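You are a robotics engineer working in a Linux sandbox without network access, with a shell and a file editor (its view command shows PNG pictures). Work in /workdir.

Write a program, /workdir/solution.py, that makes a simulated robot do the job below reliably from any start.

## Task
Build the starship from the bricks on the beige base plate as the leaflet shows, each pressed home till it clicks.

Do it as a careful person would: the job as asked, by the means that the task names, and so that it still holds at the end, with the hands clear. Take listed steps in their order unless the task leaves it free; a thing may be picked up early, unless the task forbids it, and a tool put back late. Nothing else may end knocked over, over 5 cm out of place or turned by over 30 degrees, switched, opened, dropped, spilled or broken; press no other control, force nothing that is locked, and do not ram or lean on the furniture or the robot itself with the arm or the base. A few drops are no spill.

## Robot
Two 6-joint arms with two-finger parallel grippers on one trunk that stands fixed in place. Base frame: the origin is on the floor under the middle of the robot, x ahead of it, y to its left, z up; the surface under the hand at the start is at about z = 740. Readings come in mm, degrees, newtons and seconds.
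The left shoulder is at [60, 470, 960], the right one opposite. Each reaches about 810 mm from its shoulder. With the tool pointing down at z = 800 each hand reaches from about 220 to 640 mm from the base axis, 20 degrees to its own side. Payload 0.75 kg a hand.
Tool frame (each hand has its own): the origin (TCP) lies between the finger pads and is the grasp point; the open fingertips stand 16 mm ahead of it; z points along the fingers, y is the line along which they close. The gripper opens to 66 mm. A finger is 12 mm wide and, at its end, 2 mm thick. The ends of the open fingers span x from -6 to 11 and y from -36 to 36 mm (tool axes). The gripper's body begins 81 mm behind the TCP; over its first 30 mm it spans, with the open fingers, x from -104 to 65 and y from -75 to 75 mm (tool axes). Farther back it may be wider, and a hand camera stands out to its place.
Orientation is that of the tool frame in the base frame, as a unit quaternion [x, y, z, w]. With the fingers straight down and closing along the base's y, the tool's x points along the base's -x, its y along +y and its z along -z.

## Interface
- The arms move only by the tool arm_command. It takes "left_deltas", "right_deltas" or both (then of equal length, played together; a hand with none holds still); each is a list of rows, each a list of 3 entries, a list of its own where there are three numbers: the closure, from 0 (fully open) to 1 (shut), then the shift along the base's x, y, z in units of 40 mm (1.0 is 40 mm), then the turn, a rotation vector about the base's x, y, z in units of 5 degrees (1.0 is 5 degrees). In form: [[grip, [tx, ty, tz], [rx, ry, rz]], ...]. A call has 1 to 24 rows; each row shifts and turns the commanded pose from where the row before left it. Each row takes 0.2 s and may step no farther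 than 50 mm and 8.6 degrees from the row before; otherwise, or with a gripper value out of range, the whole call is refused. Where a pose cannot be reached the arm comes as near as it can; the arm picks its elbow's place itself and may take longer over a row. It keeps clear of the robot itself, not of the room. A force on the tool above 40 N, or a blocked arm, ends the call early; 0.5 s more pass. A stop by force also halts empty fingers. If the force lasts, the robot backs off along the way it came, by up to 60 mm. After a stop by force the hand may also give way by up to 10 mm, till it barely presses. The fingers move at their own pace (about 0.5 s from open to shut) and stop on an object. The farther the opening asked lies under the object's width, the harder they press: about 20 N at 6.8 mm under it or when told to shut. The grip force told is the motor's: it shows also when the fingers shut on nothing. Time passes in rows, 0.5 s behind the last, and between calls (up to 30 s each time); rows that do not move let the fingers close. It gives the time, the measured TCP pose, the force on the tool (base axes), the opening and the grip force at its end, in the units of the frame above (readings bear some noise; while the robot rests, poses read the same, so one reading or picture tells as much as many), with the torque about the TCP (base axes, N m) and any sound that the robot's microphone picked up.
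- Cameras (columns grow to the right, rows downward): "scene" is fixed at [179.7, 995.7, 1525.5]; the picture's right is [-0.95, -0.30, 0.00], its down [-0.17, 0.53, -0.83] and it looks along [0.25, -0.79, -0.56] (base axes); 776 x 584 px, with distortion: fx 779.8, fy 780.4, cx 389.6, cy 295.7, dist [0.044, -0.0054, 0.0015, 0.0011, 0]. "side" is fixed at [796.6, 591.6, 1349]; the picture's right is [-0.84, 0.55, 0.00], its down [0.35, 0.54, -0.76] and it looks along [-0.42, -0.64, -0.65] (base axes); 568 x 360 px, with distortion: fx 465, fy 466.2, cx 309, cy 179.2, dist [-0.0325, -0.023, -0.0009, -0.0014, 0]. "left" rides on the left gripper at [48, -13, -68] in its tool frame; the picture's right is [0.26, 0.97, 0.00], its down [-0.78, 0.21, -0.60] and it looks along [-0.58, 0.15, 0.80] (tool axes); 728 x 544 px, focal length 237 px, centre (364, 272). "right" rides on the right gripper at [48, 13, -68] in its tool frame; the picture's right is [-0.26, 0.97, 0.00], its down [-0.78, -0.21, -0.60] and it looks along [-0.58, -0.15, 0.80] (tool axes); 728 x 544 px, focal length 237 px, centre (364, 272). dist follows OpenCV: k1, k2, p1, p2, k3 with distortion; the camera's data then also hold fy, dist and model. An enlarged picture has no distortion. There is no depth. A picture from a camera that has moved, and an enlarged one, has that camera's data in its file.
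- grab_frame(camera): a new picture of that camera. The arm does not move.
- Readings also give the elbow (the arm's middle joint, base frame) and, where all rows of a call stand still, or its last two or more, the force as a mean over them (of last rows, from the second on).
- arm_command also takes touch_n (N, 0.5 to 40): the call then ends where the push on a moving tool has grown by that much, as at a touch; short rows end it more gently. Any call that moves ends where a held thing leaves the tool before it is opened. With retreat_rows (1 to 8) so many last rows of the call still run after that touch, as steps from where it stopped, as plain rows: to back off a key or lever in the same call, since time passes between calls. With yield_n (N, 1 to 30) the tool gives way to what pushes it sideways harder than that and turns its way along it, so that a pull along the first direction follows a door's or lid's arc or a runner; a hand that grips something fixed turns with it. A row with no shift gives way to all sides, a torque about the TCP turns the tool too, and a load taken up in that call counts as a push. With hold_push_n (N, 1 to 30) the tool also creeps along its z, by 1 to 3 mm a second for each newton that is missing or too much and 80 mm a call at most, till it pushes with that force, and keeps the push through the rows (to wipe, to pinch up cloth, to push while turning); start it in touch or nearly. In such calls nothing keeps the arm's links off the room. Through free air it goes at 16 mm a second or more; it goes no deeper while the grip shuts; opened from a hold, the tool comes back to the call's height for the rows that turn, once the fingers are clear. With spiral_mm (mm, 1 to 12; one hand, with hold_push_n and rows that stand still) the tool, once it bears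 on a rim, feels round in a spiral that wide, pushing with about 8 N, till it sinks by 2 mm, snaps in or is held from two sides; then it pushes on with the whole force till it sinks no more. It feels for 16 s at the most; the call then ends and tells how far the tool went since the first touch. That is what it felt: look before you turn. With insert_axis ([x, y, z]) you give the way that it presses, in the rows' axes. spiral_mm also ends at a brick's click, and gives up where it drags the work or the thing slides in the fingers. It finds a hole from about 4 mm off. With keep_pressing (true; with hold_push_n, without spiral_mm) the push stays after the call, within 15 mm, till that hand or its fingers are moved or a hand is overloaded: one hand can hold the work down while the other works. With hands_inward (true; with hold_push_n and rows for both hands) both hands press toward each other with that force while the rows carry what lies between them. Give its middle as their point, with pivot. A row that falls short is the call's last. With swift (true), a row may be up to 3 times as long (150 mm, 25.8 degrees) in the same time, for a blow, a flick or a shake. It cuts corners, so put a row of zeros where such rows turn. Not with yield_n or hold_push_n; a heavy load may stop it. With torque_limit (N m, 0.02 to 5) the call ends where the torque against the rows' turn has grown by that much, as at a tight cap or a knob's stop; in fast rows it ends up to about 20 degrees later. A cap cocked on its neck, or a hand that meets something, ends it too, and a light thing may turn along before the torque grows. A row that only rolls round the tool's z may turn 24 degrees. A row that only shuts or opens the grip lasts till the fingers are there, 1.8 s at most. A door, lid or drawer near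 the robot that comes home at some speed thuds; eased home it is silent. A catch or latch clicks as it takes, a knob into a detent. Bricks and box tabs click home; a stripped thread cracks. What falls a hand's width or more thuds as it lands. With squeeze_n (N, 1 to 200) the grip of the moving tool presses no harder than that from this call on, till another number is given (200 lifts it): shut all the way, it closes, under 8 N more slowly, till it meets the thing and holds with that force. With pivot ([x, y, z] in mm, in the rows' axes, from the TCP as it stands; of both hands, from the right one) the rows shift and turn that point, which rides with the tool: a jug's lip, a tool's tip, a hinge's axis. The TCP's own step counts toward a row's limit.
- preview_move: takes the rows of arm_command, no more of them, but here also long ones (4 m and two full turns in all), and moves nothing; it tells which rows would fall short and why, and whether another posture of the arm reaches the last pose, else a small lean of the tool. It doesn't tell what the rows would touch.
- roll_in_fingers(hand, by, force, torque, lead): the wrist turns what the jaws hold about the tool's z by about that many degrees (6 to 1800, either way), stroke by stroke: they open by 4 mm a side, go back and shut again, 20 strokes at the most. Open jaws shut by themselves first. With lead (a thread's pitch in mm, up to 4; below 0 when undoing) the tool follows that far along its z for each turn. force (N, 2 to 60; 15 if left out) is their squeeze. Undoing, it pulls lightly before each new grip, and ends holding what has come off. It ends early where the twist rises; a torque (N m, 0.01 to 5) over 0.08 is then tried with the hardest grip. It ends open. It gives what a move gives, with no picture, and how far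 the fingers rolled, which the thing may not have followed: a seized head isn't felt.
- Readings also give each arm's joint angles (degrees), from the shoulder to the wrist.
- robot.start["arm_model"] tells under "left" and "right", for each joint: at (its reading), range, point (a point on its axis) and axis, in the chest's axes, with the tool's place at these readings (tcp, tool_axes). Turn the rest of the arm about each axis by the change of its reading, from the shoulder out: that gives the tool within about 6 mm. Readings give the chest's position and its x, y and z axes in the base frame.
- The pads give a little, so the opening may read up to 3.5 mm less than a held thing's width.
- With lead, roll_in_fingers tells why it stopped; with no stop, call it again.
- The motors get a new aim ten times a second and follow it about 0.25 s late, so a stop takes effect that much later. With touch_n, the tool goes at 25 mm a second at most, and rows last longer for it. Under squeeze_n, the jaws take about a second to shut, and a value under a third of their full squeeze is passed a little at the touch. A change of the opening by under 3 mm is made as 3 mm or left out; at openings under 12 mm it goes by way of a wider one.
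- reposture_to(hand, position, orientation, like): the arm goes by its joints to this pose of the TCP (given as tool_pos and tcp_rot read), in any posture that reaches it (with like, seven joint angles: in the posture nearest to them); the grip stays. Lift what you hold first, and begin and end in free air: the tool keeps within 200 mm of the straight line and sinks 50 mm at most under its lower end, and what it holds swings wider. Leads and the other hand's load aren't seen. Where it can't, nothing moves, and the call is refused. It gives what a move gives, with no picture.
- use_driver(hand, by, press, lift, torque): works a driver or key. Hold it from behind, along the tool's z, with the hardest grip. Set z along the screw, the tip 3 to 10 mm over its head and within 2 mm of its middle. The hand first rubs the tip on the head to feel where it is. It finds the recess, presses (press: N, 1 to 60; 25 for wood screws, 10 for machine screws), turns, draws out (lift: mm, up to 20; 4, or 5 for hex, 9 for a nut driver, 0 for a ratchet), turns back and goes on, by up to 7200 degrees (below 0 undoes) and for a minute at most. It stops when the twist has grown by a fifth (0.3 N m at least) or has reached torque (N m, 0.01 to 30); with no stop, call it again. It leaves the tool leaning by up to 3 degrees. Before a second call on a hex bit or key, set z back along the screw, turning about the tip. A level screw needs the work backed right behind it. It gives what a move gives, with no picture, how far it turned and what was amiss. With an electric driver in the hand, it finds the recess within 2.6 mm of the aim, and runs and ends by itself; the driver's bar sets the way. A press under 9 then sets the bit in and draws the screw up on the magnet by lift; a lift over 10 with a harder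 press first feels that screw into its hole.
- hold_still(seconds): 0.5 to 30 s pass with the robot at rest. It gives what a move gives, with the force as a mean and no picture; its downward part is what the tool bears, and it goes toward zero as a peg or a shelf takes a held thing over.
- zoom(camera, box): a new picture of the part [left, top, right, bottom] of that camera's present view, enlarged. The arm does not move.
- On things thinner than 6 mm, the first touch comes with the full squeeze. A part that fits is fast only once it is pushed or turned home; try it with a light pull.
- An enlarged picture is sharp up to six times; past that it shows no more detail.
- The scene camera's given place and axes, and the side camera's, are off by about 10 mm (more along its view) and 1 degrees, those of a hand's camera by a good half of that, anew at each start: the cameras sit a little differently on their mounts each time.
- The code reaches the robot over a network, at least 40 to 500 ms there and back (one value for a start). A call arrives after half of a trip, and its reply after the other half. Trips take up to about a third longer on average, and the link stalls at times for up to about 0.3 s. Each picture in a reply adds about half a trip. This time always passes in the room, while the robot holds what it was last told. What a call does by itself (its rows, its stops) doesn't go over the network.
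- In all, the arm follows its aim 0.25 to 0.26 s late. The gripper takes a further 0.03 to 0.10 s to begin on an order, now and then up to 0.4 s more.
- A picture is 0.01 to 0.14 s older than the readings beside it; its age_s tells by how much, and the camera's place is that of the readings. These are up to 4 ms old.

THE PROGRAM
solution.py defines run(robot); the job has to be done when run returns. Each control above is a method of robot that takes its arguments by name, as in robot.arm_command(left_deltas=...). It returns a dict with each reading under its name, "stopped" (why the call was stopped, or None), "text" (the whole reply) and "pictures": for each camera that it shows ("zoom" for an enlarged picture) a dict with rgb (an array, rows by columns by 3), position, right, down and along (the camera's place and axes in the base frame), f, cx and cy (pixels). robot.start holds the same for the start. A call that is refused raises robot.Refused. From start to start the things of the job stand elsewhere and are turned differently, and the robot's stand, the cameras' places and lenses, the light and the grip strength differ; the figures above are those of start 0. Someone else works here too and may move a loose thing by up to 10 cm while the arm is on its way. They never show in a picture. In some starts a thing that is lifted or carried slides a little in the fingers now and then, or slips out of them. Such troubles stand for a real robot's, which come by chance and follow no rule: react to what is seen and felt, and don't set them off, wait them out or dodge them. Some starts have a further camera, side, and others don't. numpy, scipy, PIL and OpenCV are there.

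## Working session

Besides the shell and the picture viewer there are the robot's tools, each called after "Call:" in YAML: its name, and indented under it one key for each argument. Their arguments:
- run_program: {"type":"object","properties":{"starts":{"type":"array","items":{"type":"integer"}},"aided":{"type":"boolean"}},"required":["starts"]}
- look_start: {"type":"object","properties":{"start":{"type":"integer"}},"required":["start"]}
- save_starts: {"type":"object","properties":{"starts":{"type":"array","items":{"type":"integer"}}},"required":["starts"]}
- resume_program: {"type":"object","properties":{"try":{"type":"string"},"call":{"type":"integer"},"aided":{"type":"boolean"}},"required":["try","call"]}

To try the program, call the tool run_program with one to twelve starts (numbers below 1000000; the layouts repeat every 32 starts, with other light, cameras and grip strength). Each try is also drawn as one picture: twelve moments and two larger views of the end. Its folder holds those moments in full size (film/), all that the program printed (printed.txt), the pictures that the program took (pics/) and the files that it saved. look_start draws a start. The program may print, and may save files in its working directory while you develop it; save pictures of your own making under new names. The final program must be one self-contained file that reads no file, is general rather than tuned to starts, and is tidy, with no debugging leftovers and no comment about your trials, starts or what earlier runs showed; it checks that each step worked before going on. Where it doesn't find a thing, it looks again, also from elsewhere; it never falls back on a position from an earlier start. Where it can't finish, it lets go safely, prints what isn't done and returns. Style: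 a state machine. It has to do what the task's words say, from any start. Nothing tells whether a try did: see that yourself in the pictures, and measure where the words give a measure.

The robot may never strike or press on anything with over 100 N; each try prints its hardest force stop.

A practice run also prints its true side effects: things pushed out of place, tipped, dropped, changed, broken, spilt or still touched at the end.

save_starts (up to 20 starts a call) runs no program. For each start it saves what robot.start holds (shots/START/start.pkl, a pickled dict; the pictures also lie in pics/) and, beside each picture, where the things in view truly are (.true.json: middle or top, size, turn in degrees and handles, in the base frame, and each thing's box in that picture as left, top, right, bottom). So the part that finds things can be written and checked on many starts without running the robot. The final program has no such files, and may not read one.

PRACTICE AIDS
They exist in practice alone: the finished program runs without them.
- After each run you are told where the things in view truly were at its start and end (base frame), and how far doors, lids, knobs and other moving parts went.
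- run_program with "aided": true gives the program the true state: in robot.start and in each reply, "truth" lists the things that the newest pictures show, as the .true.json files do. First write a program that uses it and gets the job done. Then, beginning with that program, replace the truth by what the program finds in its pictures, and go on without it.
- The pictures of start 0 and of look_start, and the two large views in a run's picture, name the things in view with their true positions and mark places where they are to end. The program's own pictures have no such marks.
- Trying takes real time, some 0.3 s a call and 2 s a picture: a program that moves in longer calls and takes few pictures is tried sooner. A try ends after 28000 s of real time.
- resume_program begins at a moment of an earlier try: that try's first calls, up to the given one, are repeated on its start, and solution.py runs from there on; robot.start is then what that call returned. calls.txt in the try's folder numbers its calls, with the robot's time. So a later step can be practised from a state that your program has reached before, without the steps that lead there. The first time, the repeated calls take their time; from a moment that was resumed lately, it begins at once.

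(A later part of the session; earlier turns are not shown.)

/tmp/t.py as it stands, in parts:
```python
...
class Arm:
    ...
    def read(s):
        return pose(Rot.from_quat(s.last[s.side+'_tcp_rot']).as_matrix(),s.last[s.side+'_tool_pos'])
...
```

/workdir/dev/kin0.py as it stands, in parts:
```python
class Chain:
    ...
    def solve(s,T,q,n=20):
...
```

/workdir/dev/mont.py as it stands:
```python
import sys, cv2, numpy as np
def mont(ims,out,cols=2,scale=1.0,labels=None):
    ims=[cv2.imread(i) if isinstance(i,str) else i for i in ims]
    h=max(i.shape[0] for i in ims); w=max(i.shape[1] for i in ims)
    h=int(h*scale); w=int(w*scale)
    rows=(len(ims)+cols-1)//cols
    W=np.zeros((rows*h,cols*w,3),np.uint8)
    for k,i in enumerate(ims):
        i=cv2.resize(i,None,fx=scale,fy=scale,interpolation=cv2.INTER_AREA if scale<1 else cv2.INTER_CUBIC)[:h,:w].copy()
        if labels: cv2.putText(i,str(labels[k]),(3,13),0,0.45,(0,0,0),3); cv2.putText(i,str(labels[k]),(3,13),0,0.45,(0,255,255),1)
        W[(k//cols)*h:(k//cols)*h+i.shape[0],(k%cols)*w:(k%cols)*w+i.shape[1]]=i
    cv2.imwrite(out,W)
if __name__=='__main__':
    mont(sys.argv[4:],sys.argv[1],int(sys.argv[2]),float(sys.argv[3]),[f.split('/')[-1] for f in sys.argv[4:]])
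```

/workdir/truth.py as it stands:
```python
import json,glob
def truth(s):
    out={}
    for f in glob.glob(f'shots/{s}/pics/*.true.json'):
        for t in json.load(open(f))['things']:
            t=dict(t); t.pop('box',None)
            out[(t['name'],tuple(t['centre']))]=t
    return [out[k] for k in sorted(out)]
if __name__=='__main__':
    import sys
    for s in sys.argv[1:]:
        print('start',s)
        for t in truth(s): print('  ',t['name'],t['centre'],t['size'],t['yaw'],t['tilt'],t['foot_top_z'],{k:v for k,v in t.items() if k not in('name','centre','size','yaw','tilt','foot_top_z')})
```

```bash
cd /workdir; cat > dev/data.py <<'E'
import pickle, glob, cv2, numpy as np
def load(run):
    """log entries with their pictures"""
    import json
    fs=[f for f in sorted(glob.glob(run+'/pics/*.png')) if not f.split('/')[-1].startswith('000')]
    js={f:json.load(open(f[:-3]+'json')) for f in fs}
    out=[]
    for h in('left','right'):
        try: L=pickle.load(open(f'{run}/{h}_log.pkl','rb'))
        except FileNotFoundError: continue
        for e in L:
            c=e['cam']; e['side']=h
            m=[f for f,j in js.items() if np.allclose(j['position'],c['position']) and j['cx']==c['cx'] and j['cy']==c['cy'] and j['age_s']==c['age_s']]
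            e['file']=m[0]; del js[m[0]]; out.append(e)
    return out
E
cd dev; python3 - <<'E'
from data import *; from mont import mont
ims=[];lab=[]
for s in (11,13,26):
    L=[e for e in load(f'../runs/006_start{s}') if e['tag']=='brick']
    for e in L: ims.append(cv2.imread(e['file'])[72:472,164:564]); lab.append(f"{s} {e['brick']['name'][:-6]} {e['brick']['tilt']}")
mont(ims,'/tmp/a.png',9,0.53,lab)
L=load('../runs/006_start13')
mont([e['file'] for e in L if e['tag'][:6]=='survey' and e['side']=='right'],'/tmp/b.png',3,0.8)
E
```

```text
(no output)
```

View /tmp/a.png

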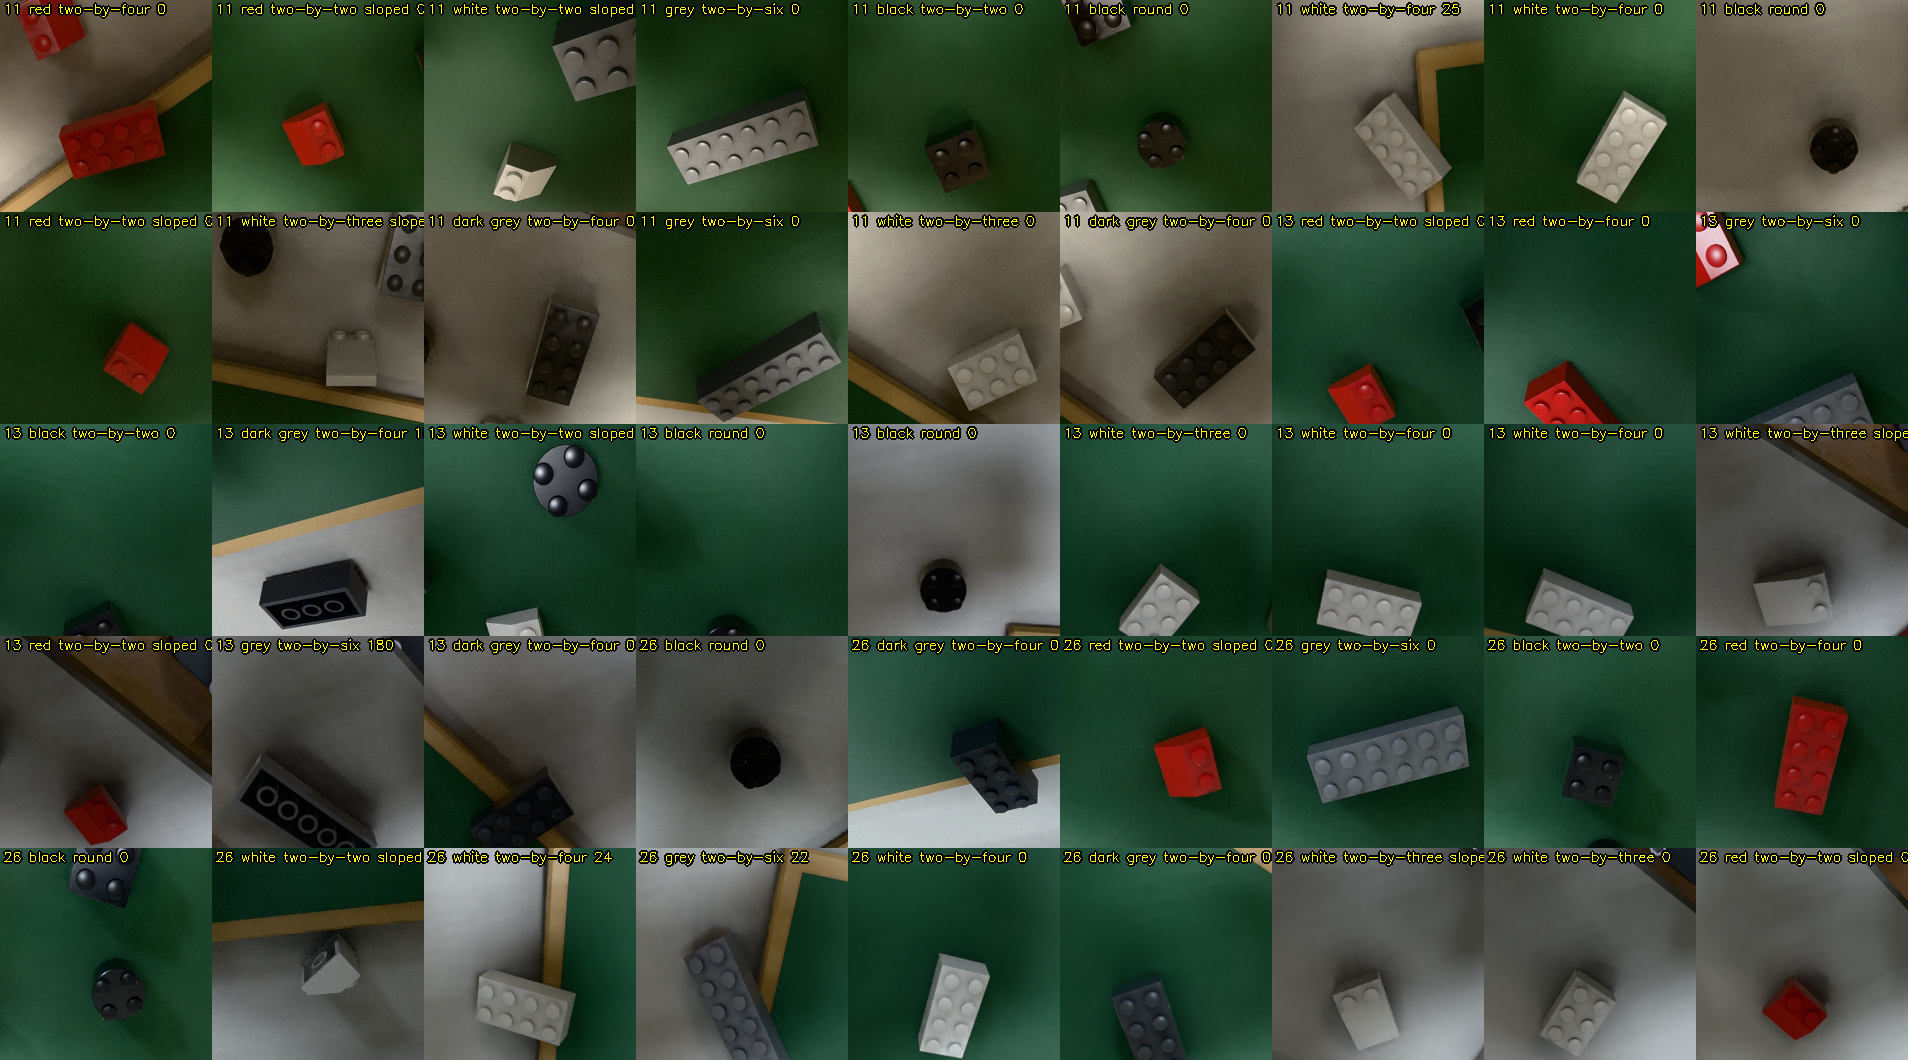

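View /tmp/b.png

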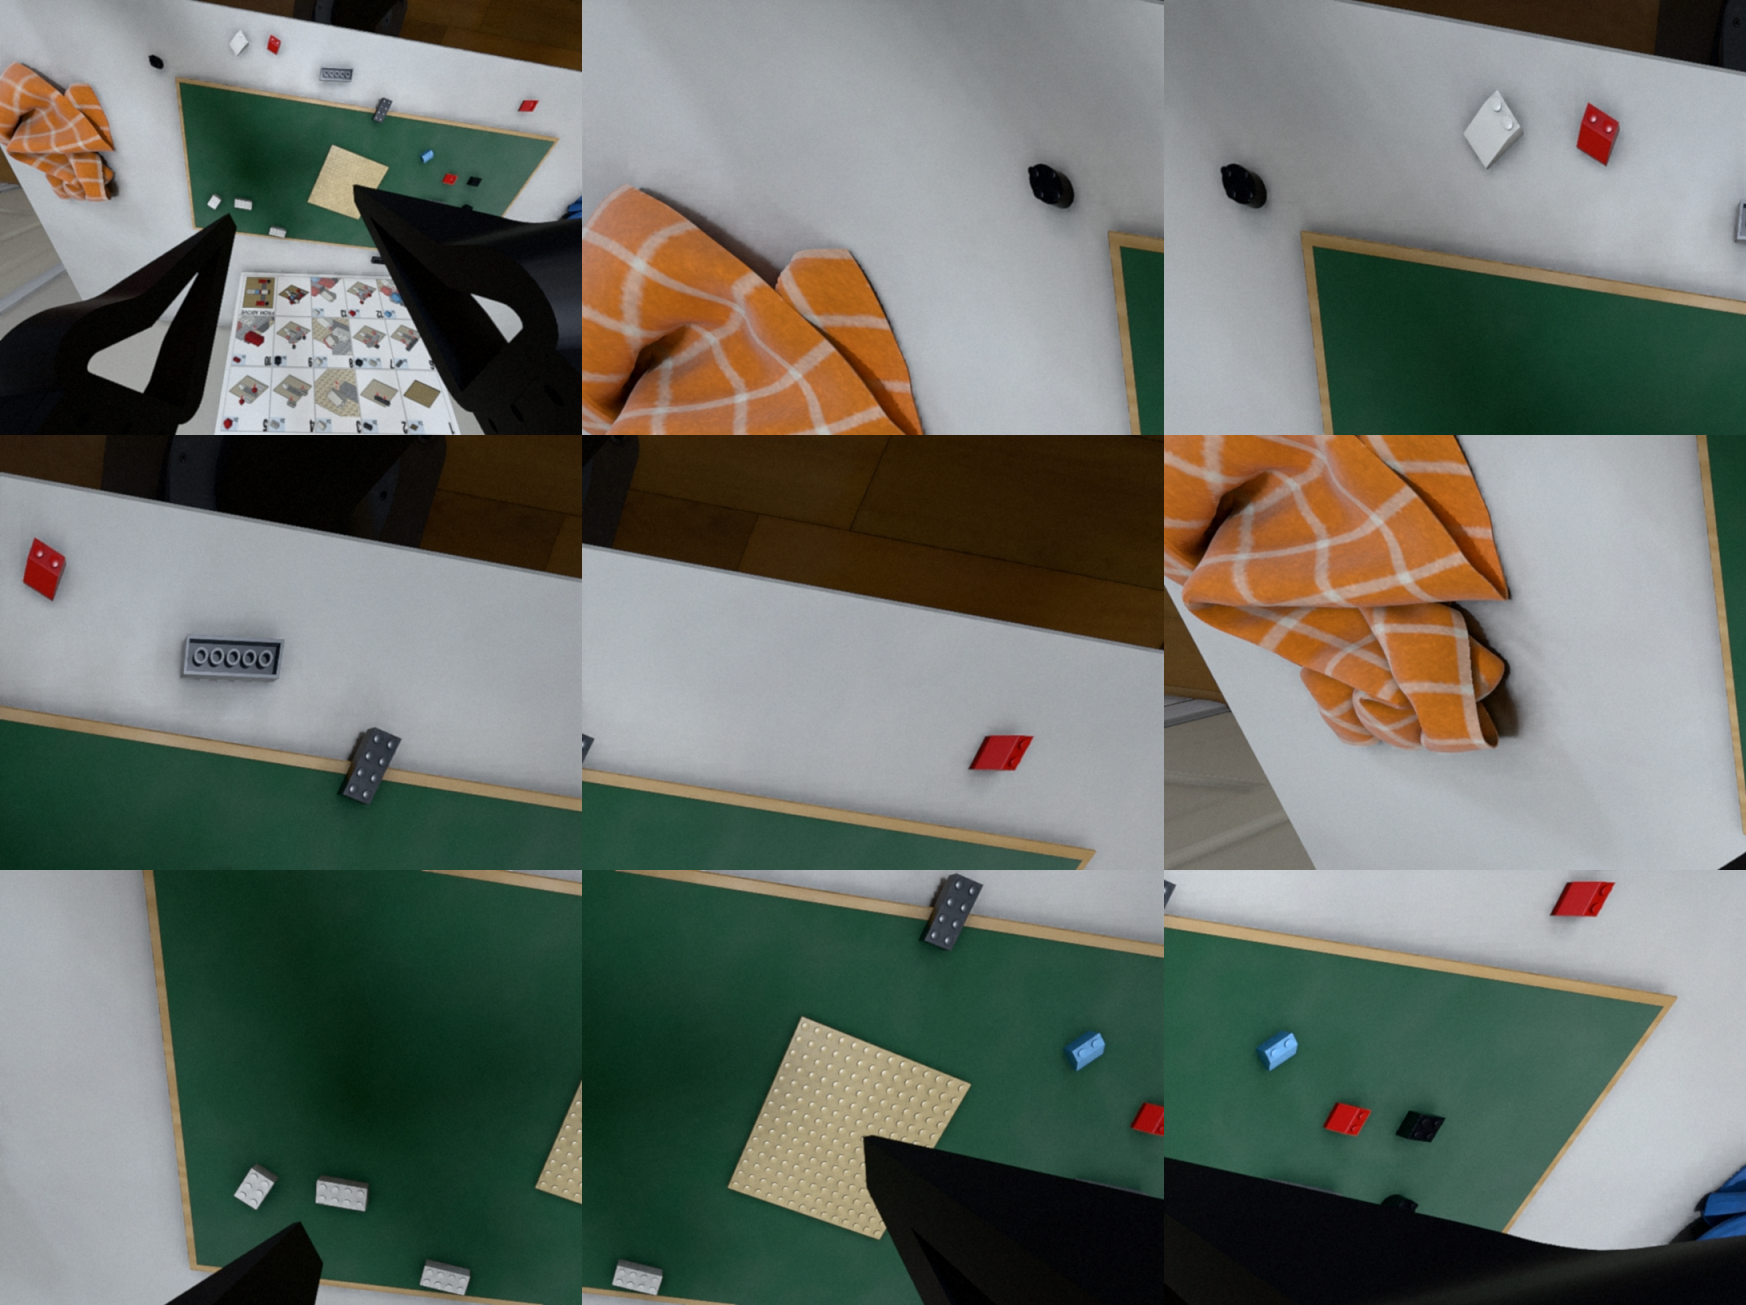

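```bash
mkdir -p /workdir/src && cd /workdir && cat > src/a_base.py <<'E'
import itertools
from dataclasses import dataclass, field

import cv2
import numpy as np
from scipy.optimize import least_squares
from scipy.spatial import ConvexHull
from scipy.spatial.transform import Rotation

# ---------------------------------------------------------------------------
# Poses (4 x 4 matrices, mm) and angles (degrees)
# ---------------------------------------------------------------------------

X, Y, Z = np.eye(3)


def unit(v):
    v = np.asarray(v, float)
    return v / np.maximum(np.linalg.norm(v, axis=-1, keepdims=True), 1e-9)


def turn(vector):
    """Rotation matrix of a rotation vector in degrees."""
    return cv2.Rodrigues(np.radians(np.asarray(vector, float)))[0]


def turn_of(rotation):
    """Rotation vector, in degrees, of a rotation matrix."""
    return Rotation.from_matrix(rotation).as_rotvec(degrees=True)


def pose(rotation=None, place=(0, 0, 0)):
    result = np.eye(4)
    if rotation is not None:
        result[:3, :3] = rotation
    result[:3, 3] = place
    return result


def inverse(p):
    return pose(p[:3, :3].T, -p[:3, :3].T @ p[:3, 3])


def apply(p, points):
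    return np.asarray(points, float) @ p[:3, :3].T + p[:3, 3]


def nudged(p, step):
    """The pose shifted by step[:3] and turned about its own origin by step[3:], in the outer axes."""
    return pose(turn(step[3:]) @ p[:3, :3], p[:3, 3] + step[:3])


def shifted(p, shift):
    return pose(p[:3, :3], p[:3, 3] + shift)


def difference(a, b):
    """The step that nudges pose b onto pose a."""
    return np.r_[a[:3, 3] - b[:3, 3], turn_of(a[:3, :3] @ b[:3, :3].T)]


def heading_of(v):
    return np.degrees(np.arctan2(v[1], v[0]))


def angle_between(a, b):
    return np.degrees(np.arccos(np.clip(unit(a) @ unit(b), -1, 1)))


def wrap(angle):
    return (angle + 180) % 360 - 180


def turn_onto(a, b):
    """The smallest rotation that takes direction a to direction b."""
    axis = np.cross(a, b)
    if np.linalg.norm(axis) < 1e-9:
        axis = np.cross(a, X if abs(unit(a)[0]) < 0.9 else Y)
    return turn(unit(axis) * angle_between(a, b))


def tool_rotation(heading, tilt=0.0):
    """Fingers down and tilted toward the heading, closing across it."""
    return turn(Z * heading) @ turn(-Y * tilt) @ np.diag([-1.0, 1.0, -1.0])

E
cat > src/b_shapes.py <<'E'

# ---------------------------------------------------------------------------
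# Shapes: the edges that a camera can see of a brick, the plate or a finger
# ---------------------------------------------------------------------------

PITCH, HEIGHT, STUD_RADIUS, STUD_HEIGHT = 8.0, 9.6, 2.4, 1.7
PLATE_STUDS, PLATE_THICKNESS = 14, 3.2
WALL, LIP, PLAY = 1.3, 1.7, 0.1


class Solid:
    """A convex body with studs on top, and points along its edges."""

    def __init__(self, corners, studs=(), smooth=False, spacing=1.0):
        self.corners = np.array(corners, float)
        self.low, self.high = self.corners.min(0), self.corners.max(0)
        self.studs = np.array(studs, float).reshape(-1, 2)
        self.smooth = smooth
        hull = ConvexHull(self.corners)
        self.planes = np.unique(hull.equations.round(6), axis=0)
        self.rows = []
        for s, (simplex, around) in enumerate(zip(hull.simplices, hull.neighbors)):
            for k, other in enumerate(around):
                first, second = hull.equations[[s, other], :3]
                if other > s and first @ second < 0.97:
                    self.add_line(*self.corners[np.delete(simplex, k)], first, second, spacing)
        top = self.high[2]
        for x, y in self.studs:
            self.add_circle((x, y, top + STUD_HEIGHT), STUD_RADIUS, Z)
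            self.add_circle((x, y, top), STUD_RADIUS, Z, hollow=True)
        self.gather()

    def add_line(self, a, b, first, second, spacing=1.0, detail=False):
        a, b = np.array(a, float), np.array(b, float)
        length = np.linalg.norm(b - a)
        count = max(1, round(length / spacing))
        for t in (np.arange(count) + 0.5) / count:
            self.rows.append([*(a + t * (b - a)), *(b - a) / length, *first, *second, length / count, False, detail])

    def add_circle(self, middle, radius, facing, hollow=False, walled=True, count=12):
        for a in np.arange(count) * 2 * np.pi / count:
            out = np.array([np.cos(a), np.sin(a), 0])
            self.rows.append([*(middle + radius * out), -out[1], out[0], 0, *facing, *(out if walled else facing),
                              2 * np.pi * radius / count, hollow, True])

    def gather(self):
        rows = np.array(self.rows, float)
        self.points, self.tangents, self.first, self.second = (rows[:, k:k + 3] for k in (0, 3, 6, 9))
        self.lengths, self.hollow, self.detail = rows[:, 12], rows[:, 13] > 0, rows[:, 14] > 0

    def hides(self, eye, points, margin=0.0):
        """Which of the points lie behind this body, seen from the eye (all in its own frame)."""
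        normals, offsets = self.planes[:, :3], self.planes[:, 3] - margin
        at_point, at_eye = points @ normals.T + offsets + 0.05, normals @ eye + offsets + 0.05
        crossing = at_point / np.where(np.abs(at_point - at_eye) < 1e-9, 1e-9, at_point - at_eye)
        enter = np.where(at_point > at_eye, crossing, 0).max(1).clip(min=0)
        leave = np.where(at_point <= at_eye, crossing, 1).min(1).clip(max=1)
        return enter < leave

    def studs_hide(self, eye, points):
        """Which of the points lie behind one of the studs."""
        hidden = np.zeros(len(points), bool)
        if not 0 < len(self.studs) <= 12:
            return hidden
        rays = eye - points
        rise = np.where(np.abs(rays[:, 2]) < 1e-6, 1e-6, rays[:, 2])
        for height in (0.5, 1.1, STUD_HEIGHT - 0.05):
            t = (self.high[2] + height - points[:, 2]) / rise
            spots = points[:, None, :2] + (t[:, None] * rays[:, :2])[:, None] - self.studs
            hidden |= (t > 0) & ((spots ** 2).sum(2).min(1) < (STUD_RADIUS - 0.1) ** 2)
        return hidden

    def edges(self, eye):
        """Points, tangents, weights and 'is a detail' of the edges that face the eye (in the body's frame)."""
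        rays = unit(eye - self.points)
        a, b = (self.first * rays).sum(1), (self.second * rays).sum(1)
        seen = np.where(self.hollow, np.minimum(a, b) > 0.15, np.maximum(a, b) > 0.03)
        seen[seen] = ~(self.hides(eye, self.points[seen]) | self.studs_hide(eye, self.points[seen]))
        far_rim_of_stud = self.detail & (b < 0) & (a > 0.3)
        weights = self.lengths * np.linalg.norm(np.cross(self.tangents, rays), axis=1)
        weights *= np.where(far_rim_of_stud, 0.4, 1.0)
        found = self.points[seen], self.tangents[seen], weights[seen], self.detail[seen]
        reach = np.linalg.norm(eye[:2])
        if not self.smooth or reach < 2 * self.high[0]:
            return found
        angles = np.arctan2(eye[1], eye[0]) + np.array([-1, 1]) * np.arccos(self.high[0] / reach)
        flanks = np.array([[self.high[0] * np.cos(t), self.high[0] * np.sin(t), z]
                           for t in angles for z in np.linspace(self.low[2] + 0.6, self.high[2] - 0.6, 8)])
        extra = flanks, np.tile(Z, (16, 1)), np.full(16, 1.2 * reach / np.linalg.norm(eye)), np.zeros(16, bool)
        return tuple(np.concatenate(pair) for pair in zip(found, extra))


def box_corners(low, high):
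    return np.array(list(itertools.product(*zip(low, high))), float)


def stud_grid(along, across):
    return [((i - (along - 1) / 2) * PITCH, (j - (across - 1) / 2) * PITCH)
            for i in range(along) for j in range(across)]


def brick_shape(length, form):
    """A brick two studs wide. Its origin is the middle of its body; a slope falls toward +x."""
    x, y, z = length * PITCH / 2 - PLAY, PITCH - PLAY, HEIGHT / 2
    studs = stud_grid(length, 2)
    if form == "round":
        ring = np.arange(40) * np.pi / 20
        corners = [(y * np.cos(a), y * np.sin(a), h) for a in ring for h in (-z, z)]
    elif form == "slope":
        profile = [(-x, -z), (x, -z), (x, LIP - z), (PITCH - x - PLAY, z), (-x, z)]
        corners, studs = [(u, v, w) for u, w in profile for v in (-y, y)], studs[:2]
    else:
        corners = box_corners((-x, -y, -z), (x, y, z))
    shape = Solid(corners, studs, smooth=form == "round")
    if form == "round":
        shape.add_circle((0, 0, -z), y - WALL, -Z, walled=False, count=32)
    else:
        inner = np.array([(1, 1), (-1, 1), (-1, -1), (1, -1)]) * (x - WALL, y - WALL)
        for a, b in zip(inner, np.roll(inner, 1, axis=0)):
            shape.add_line((*a, -z), (*b, -z), -Z, -Z, detail=True)
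    for (u, _), radius in itertools.product(stud_grid(length - 1, 1), (3.25, STUD_RADIUS)):
        shape.add_circle((u, 0, -z), radius, -Z, walled=False)
    shape.gather()
    shape.form, shape.length = form, length
    shape.symmetry = 1 if form == "slope" else 4 if length == 2 else 2
    shape.extremes = np.vstack([shape.corners, shape.points[shape.points[:, 2] > z + 1]])
    return shape


SHAPES = {
    "2x2": brick_shape(2, "box"), "2x3": brick_shape(3, "box"), "2x4": brick_shape(4, "box"),
    "2x6": brick_shape(6, "box"), "2x2 slope": brick_shape(2, "slope"), "2x3 slope": brick_shape(3, "slope"),
    "round": brick_shape(2, "round"),
}
PLATE_HALF = PLATE_STUDS * PITCH / 2 - PLAY
PLATE = Solid(box_corners((-PLATE_HALF, -PLATE_HALF, -PLATE_THICKNESS), (PLATE_HALF, PLATE_HALF, 0)),
              stud_grid(PLATE_STUDS, PLATE_STUDS))

E
cat > src/c_picture.py <<'E'

# ---------------------------------------------------------------------------
# Pictures, and fitting shapes to their edges
# ---------------------------------------------------------------------------


def sample(image, spots):
    """Values of the image at an array (..., 2) of pixel places; zero outside."""
    flat = np.float32(spots).reshape(-1, 2)
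    rows = np.pad(flat, ((0, -len(flat) % 512 + 512), (0, 0))).reshape(-1, 512, 2)
    values = cv2.remap(image, rows, None, cv2.INTER_LINEAR, borderMode=cv2.BORDER_CONSTANT)
    return values.reshape(-1, *image.shape[2:])[:len(flat)].reshape(*spots.shape[:-1], *image.shape[2:])


class Picture:
    """An image with its pinhole camera; 'free' marks the pixels that show the scene."""

    def __init__(self, rgb, focal, centre, camera, free=None):
        self.rgb, self.focal, self.centre, self.camera = rgb, focal, np.array(centre, float), camera
        self.size = np.array(rgb.shape[1::-1])
        self.free = np.ones(rgb.shape[:2], np.uint8) if free is None else free
        self._slopes = None

    @property
    def eye(self):
        return self.camera[:3, 3]

    def matrix(self):
        return np.array([[self.focal, 0, self.centre[0]], [0, self.focal, self.centre[1]], [0, 0, 1]])

    def project(self, points):
        local = apply(inverse(self.camera), points)
        return local[..., :2] / np.maximum(local[..., 2:], 1e-3) * self.focal + self.centre

    def ray(self, pixel):
        flat = (np.asarray(pixel, float) - self.centre) / self.focal
        return np.concatenate([flat, np.ones_like(flat[..., :1])], -1) @ self.camera[:3, :3].T

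    def on_level(self, pixel, height):
        ray = self.ray(pixel)
        return self.eye + ray * (height - self.eye[2]) / ray[..., 2:]

    def shows(self, points):
        return sample(self.free, self.project(points)) > 0

    def scale_at(self, point):
        """Pixels per mm at a point."""
        return self.focal / max(apply(inverse(self.camera), point)[2], 1.0)

    def redrawn(self, camera, focal, centre, size, scale):
        """The view from the same eye with other axes and another lens; scale is new pixels per old pixel."""
        new = Picture(np.zeros((size[1], size[0], 3), np.float32), focal, centre, camera)
        warp = new.matrix() @ camera[:3, :3].T @ self.camera[:3, :3] @ np.linalg.inv(self.matrix())
        source = np.float32(self.rgb)
        if scale < 0.9:
            source = cv2.GaussianBlur(source, (0, 0), 0.45 / scale)
        new.rgb = cv2.warpPerspective(source, warp, size, flags=cv2.INTER_CUBIC, borderMode=cv2.BORDER_REPLICATE)
        new.free = cv2.warpPerspective(self.free, warp, size, flags=cv2.INTER_NEAREST)
        return new

    def aimed(self, point, radius, scale):
        """A cut-out that looks straight at a point, so many mm around it, at so many pixels per mm."""
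        rotation = turn_onto(self.camera[:3, 2], unit(point - self.eye)) @ self.camera[:3, :3]
        half = int(radius * scale)
        return self.redrawn(pose(rotation, self.eye), scale * np.linalg.norm(point - self.eye), (half, half),
                            (2 * half + 1, 2 * half + 1), scale / self.scale_at(point))

    def slopes(self):
        """The colour gradients along columns and rows, in units of the picture's grain."""
        if self._slopes is None:
            smooth = cv2.GaussianBlur(np.float32(self.rgb), (0, 0), 1.0)
            slopes = [cv2.Sobel(smooth, cv2.CV_32F, *order, scale=1 / 8) for order in ((1, 0), (0, 1))]
            slopes = [g - cv2.GaussianBlur(np.clip(g, -1.5, 1.5), (0, 0), 4) for g in slopes]
            size = np.sqrt((slopes[0] ** 2 + slopes[1] ** 2).sum(2))[self.free > 0]
            grain = max(np.percentile(size, 35), 0.25) if size.size else 1.0
            self._slopes = [g / grain for g in slopes]
        return self._slopes

    def edge_strength(self, spots, normals):
        """How sharply the colour changes along the normals, and not across them. spots: (n, steps, 3, 2)."""
        gx, gy = (sample(g, spots).mean(2) for g in self.slopes())
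        nx, ny = normals[:, 0, None, None], normals[:, 1, None, None]
        along, across = ((gx * nx + gy * ny) ** 2).sum(2), ((gy * nx - gx * ny) ** 2).sum(2)
        return np.sqrt(np.maximum(along - 2 * across, 0))


def belief(strength):
    """From 0 (grain) to 1 (surely an edge)."""
    return strength ** 2 / (strength ** 2 + 9)


def visible_edges(picture, parts, where, blockers=()):
    """Edge points of a group of (solid, pose in the group) that the picture shows, in the group's frame."""
    eye = apply(inverse(where), picture.eye)
    others = [(s, inverse(p), 0.0) for s, p in parts] + [(s, inverse(p) @ where, m) for s, p, m in blockers]
    found = []
    for index, (solid, local) in enumerate(parts):
        points, tangents, weights, detail = solid.edges(apply(inverse(local), eye))
        points, tangents = apply(local, points), tangents @ local[:3, :3].T
        keep = picture.shows(apply(where, points))
        for k, (other, into, margin) in enumerate(others):
            if k != index and keep.any():
                keep[keep] = ~other.hides(apply(into, eye), apply(into, points[keep]), margin)
        found.append((points[keep], tangents[keep], weights[keep], detail[keep], np.full(keep.sum(), index)))
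    return [np.concatenate(column) for column in zip(*found)]


def search_edges(picture, points, tangents, reach):
    """For each point: its pixel, the edge's normal, and the offset and belief of the best edge within reach."""
    pixels = picture.project(points)
    along = unit(picture.project(points + 0.1 * tangents) - pixels)
    normals = np.c_[-along[:, 1], along[:, 0]]
    steps = np.arange(-np.ceil(reach) - 1, np.ceil(reach) + 2)
    spots = (pixels[:, None, None] + steps[None, :, None, None] * normals[:, None, None]
             + np.array([-1.5, 0, 1.5])[None, None, :, None] * along[:, None, None])
    strength = picture.edge_strength(spots, normals)
    before, here, after = strength[:, :-2], strength[:, 1:-1], strength[:, 2:]
    offsets = steps[1:-1] + (0.5 * (after - before) / np.maximum(2 * here - before - after, 1e-6)).clip(-0.5, 0.5)
    beliefs = belief(here) * (here >= before) * (here >= after)
    best = (beliefs * here ** 0.15 * np.exp(-(offsets / reach) ** 2)).argmax(1)
    rows = np.arange(len(points))
    return pixels, normals, offsets[rows, best], beliefs[rows, best]


def pixel_rates(picture, points, normals):
    """How far each point moves along its normal in the picture per mm of shift along the outer axes."""
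    local = apply(inverse(picture.camera), points)
    rates = np.c_[normals, -(normals * local[:, :2]).sum(1) / local[:, 2]] * picture.focal / local[:, 2:]
    return rates @ picture.camera[:3, :3].T


@dataclass
class Fit:
    pose: np.ndarray
    score: float = -1e9     # mm of edge found, less a toll for what is missing
    share: float = 0.0      # part of all edges that is found
    outline: float = 0.0    # the same for the bodies' own edges, without studs
    by_part: dict = field(default_factory=dict)


def rate_pose(picture, parts, where, blockers=(), slack=0.25):
    """How well the edges of the parts, at this pose, lie on edges in the picture."""
    points, tangents, weights, detail, owner = visible_edges(picture, parts, where, blockers)
    if len(points) < 8:
        return Fit(where)
    reach = max(1.2, slack * picture.scale_at(where[:3, 3]))
    _, _, offsets, beliefs = search_edges(picture, apply(where, points), tangents @ where[:3, :3].T, 1.5 * reach)
    found = beliefs * np.exp(-0.5 * (offsets / reach) ** 2)

    def share(chosen):
        return (weights * found)[chosen].sum() / max(weights[chosen].sum(), 1e-6)

    by_part = {k: (share(owner == k), weights[owner == k].sum()) for k in np.unique(owner)}
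    return Fit(where, (weights * (found - 0.4)).sum(), share(owner >= 0), share(~detail), by_part)


def fit_pose(picture, parts, where, spread, reaches, blockers=(), prior=None):
    """Moves a group of solids till its edges lie on the picture's.

    spread: how far (mm, degrees; six numbers or a stiffness matrix) the pose may be from the prior.
    reaches: how far, in mm, edges are looked for in each round.
    """
    prior = where if prior is None else prior
    stiffness = np.diag(1 / np.square(spread)) if np.ndim(spread) == 1 else spread
    scale = picture.scale_at(where[:3, 3])
    for reach in reaches:
        local, tangents, weights, _, _ = visible_edges(picture, parts, where, blockers)
        if len(local) < 8:
            return Fit(where)
        reach, points = max(1.5, reach * scale), apply(where, local)
        _, normals, offsets, beliefs = search_edges(picture, points, tangents @ where[:3, :3].T, reach)
        rates = pixel_rates(picture, points, normals)
        jacobian = np.c_[rates, np.radians(np.cross(points - where[:3, 3], rates))]
        step, drift = np.zeros(6), difference(where, prior)
        for tolerance in reach * np.array([0.7, 0.4, 0.25, 0.2]):
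            misfit = (offsets - jacobian @ step) / max(tolerance, 0.5)
            trust = weights * beliefs ** 2 / (1 + misfit ** 2) ** 2 / max(1.0, 0.4 * reach) ** 2
            step = np.linalg.solve(jacobian.T * trust @ jacobian + stiffness,
                                   jacobian.T @ (trust * offsets) - stiffness @ drift)
        where = nudged(where, step)
    return rate_pose(picture, parts, where, blockers)


class EdgeMaps:
    """A picture's edges, sorted by direction and widened, for trying many poses at once."""
    DIRECTIONS = 12

    def __init__(self, picture, widen, reach):
        self.picture, self.reach = picture, reach
        gx, gy = picture.slopes()
        xx, xy, yy = (gx * gx).sum(2), (gx * gy).sum(2), (gy * gy).sum(2)
        maps = []
        for a in np.arange(self.DIRECTIONS) * np.pi / self.DIRECTIONS:
            along = xx * np.cos(a) ** 2 + 2 * xy * np.cos(a) * np.sin(a) + yy * np.sin(a) ** 2
            found = belief(np.sqrt(np.maximum(along - 5 * (xx + yy - along), 0))).astype(np.float32)
            if widen > 1:
                found = cv2.dilate(found, np.ones((widen, widen), np.uint8))
            found = (cv2.GaussianBlur(found, (0, 0), 0.7) - 0.4) * picture.free
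            maps.append(np.pad(found, reach))
        self.windows = np.lib.stride_tricks.sliding_window_view(np.array(maps), (2 * reach + 1,) * 2, axis=(1, 2))

    def scores(self, points, tangents, weights):
        """The score of these edge points for each shift of up to 'reach' pixels."""
        pixels = self.picture.project(points)
        along = self.picture.project(points + 0.1 * tangents) - pixels
        direction = np.round(np.arctan2(along[:, 0], -along[:, 1]) / np.pi * self.DIRECTIONS).astype(int)
        pixels = np.round(pixels).astype(int)
        inside = ((pixels >= 0) & (pixels < self.picture.size)).all(1)
        windows = self.windows[direction[inside] % self.DIRECTIONS, pixels[inside, 1], pixels[inside, 0]]
        return np.tensordot(np.float32(weights[inside]), windows, 1)

    def best_shift(self, points, tangents, weights):
        scores = self.scores(points, tangents, weights)
        row, column = np.unravel_index(scores.argmax(), scores.shape)
        return scores[row, column], np.array([column, row]) - self.reach

E
cat > dev/env.py <<'E'
import glob, pickle, json, time, sys, os
for _f in sorted(glob.glob('/workdir/src/*.py')): exec(compile(open(_f).read(),_f,'exec'))
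from data import load
from mont import mont
from truth import truth
np.set_printoptions(precision=2,suppress=True,linewidth=170)
def campose(c):
    return pose(Rotation.from_matrix(np.array([c['right'],c['down'],c['along']]).T).as_matrix(),c['position'])
def pic_of(e):
    c=e['cam']; return Picture(cv2.imread(e['file'])[...,::-1].copy(),c['f'],(c['cx']-0.5,c['cy']-0.5),campose(c))
def reading(e):
    h=e['side']; return pose(Rotation.from_quat(e['last'][h+'_tcp_rot']).as_matrix(),e['last'][h+'_tool_pos'])
def draw(pic,parts,where,im=None,col=(255,0,255),blockers=(),gain=1):
    if im is None: im=np.clip(np.float32(pic.rgb[...,::-1])*gain,0,255).astype(np.uint8).copy()
    P=visible_edges(pic,parts,where,blockers)[0]
    for u in pic.project(apply(where,P)):
        x,y=np.round(u).astype(int)
        if 0<=x<im.shape[1] and 0<=y<im.shape[0]: im[y,x]=col; im[y,min(x+1,im.shape[1]-1)]=col
    return im
E
cp truth.py dev/; sed -i "s#shots/#/workdir/shots/#" dev/truth.py
cat > dev/plate1.py <<'E'
from env import *
S=[0,1,2,9,11,13,15,17,18,21,26,31]
out={}
def finger_free(pic):
    g=cv2.GaussianBlur(pic.rgb,(0,0),2).max(2)
    pic.free=cv2.erode((g>38).astype(np.uint8),np.ones((7,7),np.uint8))
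for s in S:
    L=[e for e in load(f'../runs/006_start{s}') if e['tag']=='plate']
    ims=[];res=[];corr=np.eye(4)
    L.sort(key=lambda e:-e['cmd'][2,3])
    for e in L:
        t=[t for t in e['last']['truth'] if 'base' in t['name']][0]
        W=pose(turn(Z*t['yaw']),[t['centre'][0],t['centre'][1],752.2])
        pic=pic_of(e); finger_free(pic); t0=time.time()
        parts=[(PLATE,np.eye(4))]
        if not res:
            v=pic.aimed(W[:3,3],120,2); em=EdgeMaps(v,3,70); best=[]
            for yaw in range(-8,9,2):
              for dz in (-10,0,10):
                w=nudged(W,[0,0,dz,0,0,yaw]); p,tg,wt,d,_=visible_edges(v,parts,w)
                k=~d; sc,sh=em.best_shift(apply(w,p[k]),tg[k]@w[:3,:3].T,wt[k])
                Rr=turn_onto(v.ray(v.centre),v.ray(v.centre+sh)); best.append((sc,pose(Rr,v.eye)@pose(None,-v.eye)@w))
            best.sort(key=lambda b:-b[0])
            f=max((fit_pose(pic,parts,b[1],[20]*3+[5]*3,[3,2,1.5,1,.6,.4]) for b in best[:4]),key=lambda f:f.score)
        else:
            w=pic.camera@corr@inverse(pic.camera)@W
            f=fit_pose(pic,parts,w,[20]*3+[5]*3,[3,2,1.5,1,.6,.4])
            if f.outline<0.55 or f.share<0.55:
                c=[fit_pose(pic,parts,shifted(w,w[:3,:3]@[a,b,0]),[20]*3+[5]*3,[2,1.5,1,.6,.4]) for a in(-5,0,5) for b in (-5,0,5)]
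                f=max(c+[f],key=lambda f:f.score)
        if f.share>.5: corr=inverse(pic.camera)@f.pose@inverse(W)@pic.camera
        res.append(dict(e=e,W=W,co=inverse(pic.camera)@f.pose,f=f.share,o=f.outline)); ims.append(draw(pic,parts,f.pose))
    print(s,np.array([r['f'] for r in res]),np.array([r['o'] for r in res]).min(),'%.2f'%(time.time()-t0))
    out[s]=res
    if s==13: mont(ims[::4],'/tmp/a.png',2,1)
pickle.dump(out,open('/tmp/plate1.pkl','wb'))
E
cd dev; python3 plate1.py
```

```text
0 [0.72 0.61 0.69 0.73 0.78 0.81 0.7  0.78 0.83 0.76 0.56 0.85 0.84 0.82] 0.26009401233481094 0.82
1 [0.71 0.63 0.7  0.71 0.69 0.7  0.68 0.74 0.76 0.84 0.76 0.8  0.61 0.79] 0.46731616727215164 0.15
2 [0.75 0.77 0.74 0.77 0.86 0.85 0.82 0.85 0.79 0.85 0.8  0.76 0.76 0.69] 0.0771877437743477 0.93
9 [0.72 0.56 0.57 0.57 0.57 0.55 0.56 0.67 0.51 0.66 0.62 0.34 0.34 0.48] 0.29228236674694746 0.88
11 [0.67 0.67 0.67 0.64 0.62 0.67 0.66 0.68 0.67 0.73 0.72 0.69 0.71 0.73] 0.06405846499587192 0.75
13 [0.69 0.68 0.65 0.68 0.68 0.68 0.6  0.6  0.53 0.63 0.65 0.65 0.56 0.67] 0.041497864579728906 0.39
15 [0.69 0.76 0.71 0.69 0.75 0.73 0.76 0.72 0.82 0.79 0.6  0.79 0.57 0.72] 0.28503376507933553 0.79
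17 [0.73 0.75 0.77 0.77 0.74 0.79 0.75 0.78 0.79 0.81 0.82 0.78 0.78 0.75] 0.8011293669398006 0.13
18 [0.68 0.59 0.68 0.74 0.7  0.79 0.78 0.7  0.7  0.65 0.52 0.74 0.74 0.42] 0.06818259498662232 0.47
21 [0.68 0.55 0.61 0.6  0.6  0.6  0.7  0.51 0.5  0.61 0.57 0.41 0.6  0.5 ] 0.02827659462616302 0.77
26 [0.72 0.7  0.67 0.58 0.67 0.62 0.55 0.67 0.5  0.72 0.65 0.71 0.73 0.62] 0.06764190496856351 0.75
31 [0.77 0.77 0.56 0.85 0.81 0.83 0.8  0.83 0.84 0.84 0.82 0.79 0.8  0.63] 0.4288805444129992 0.46
```

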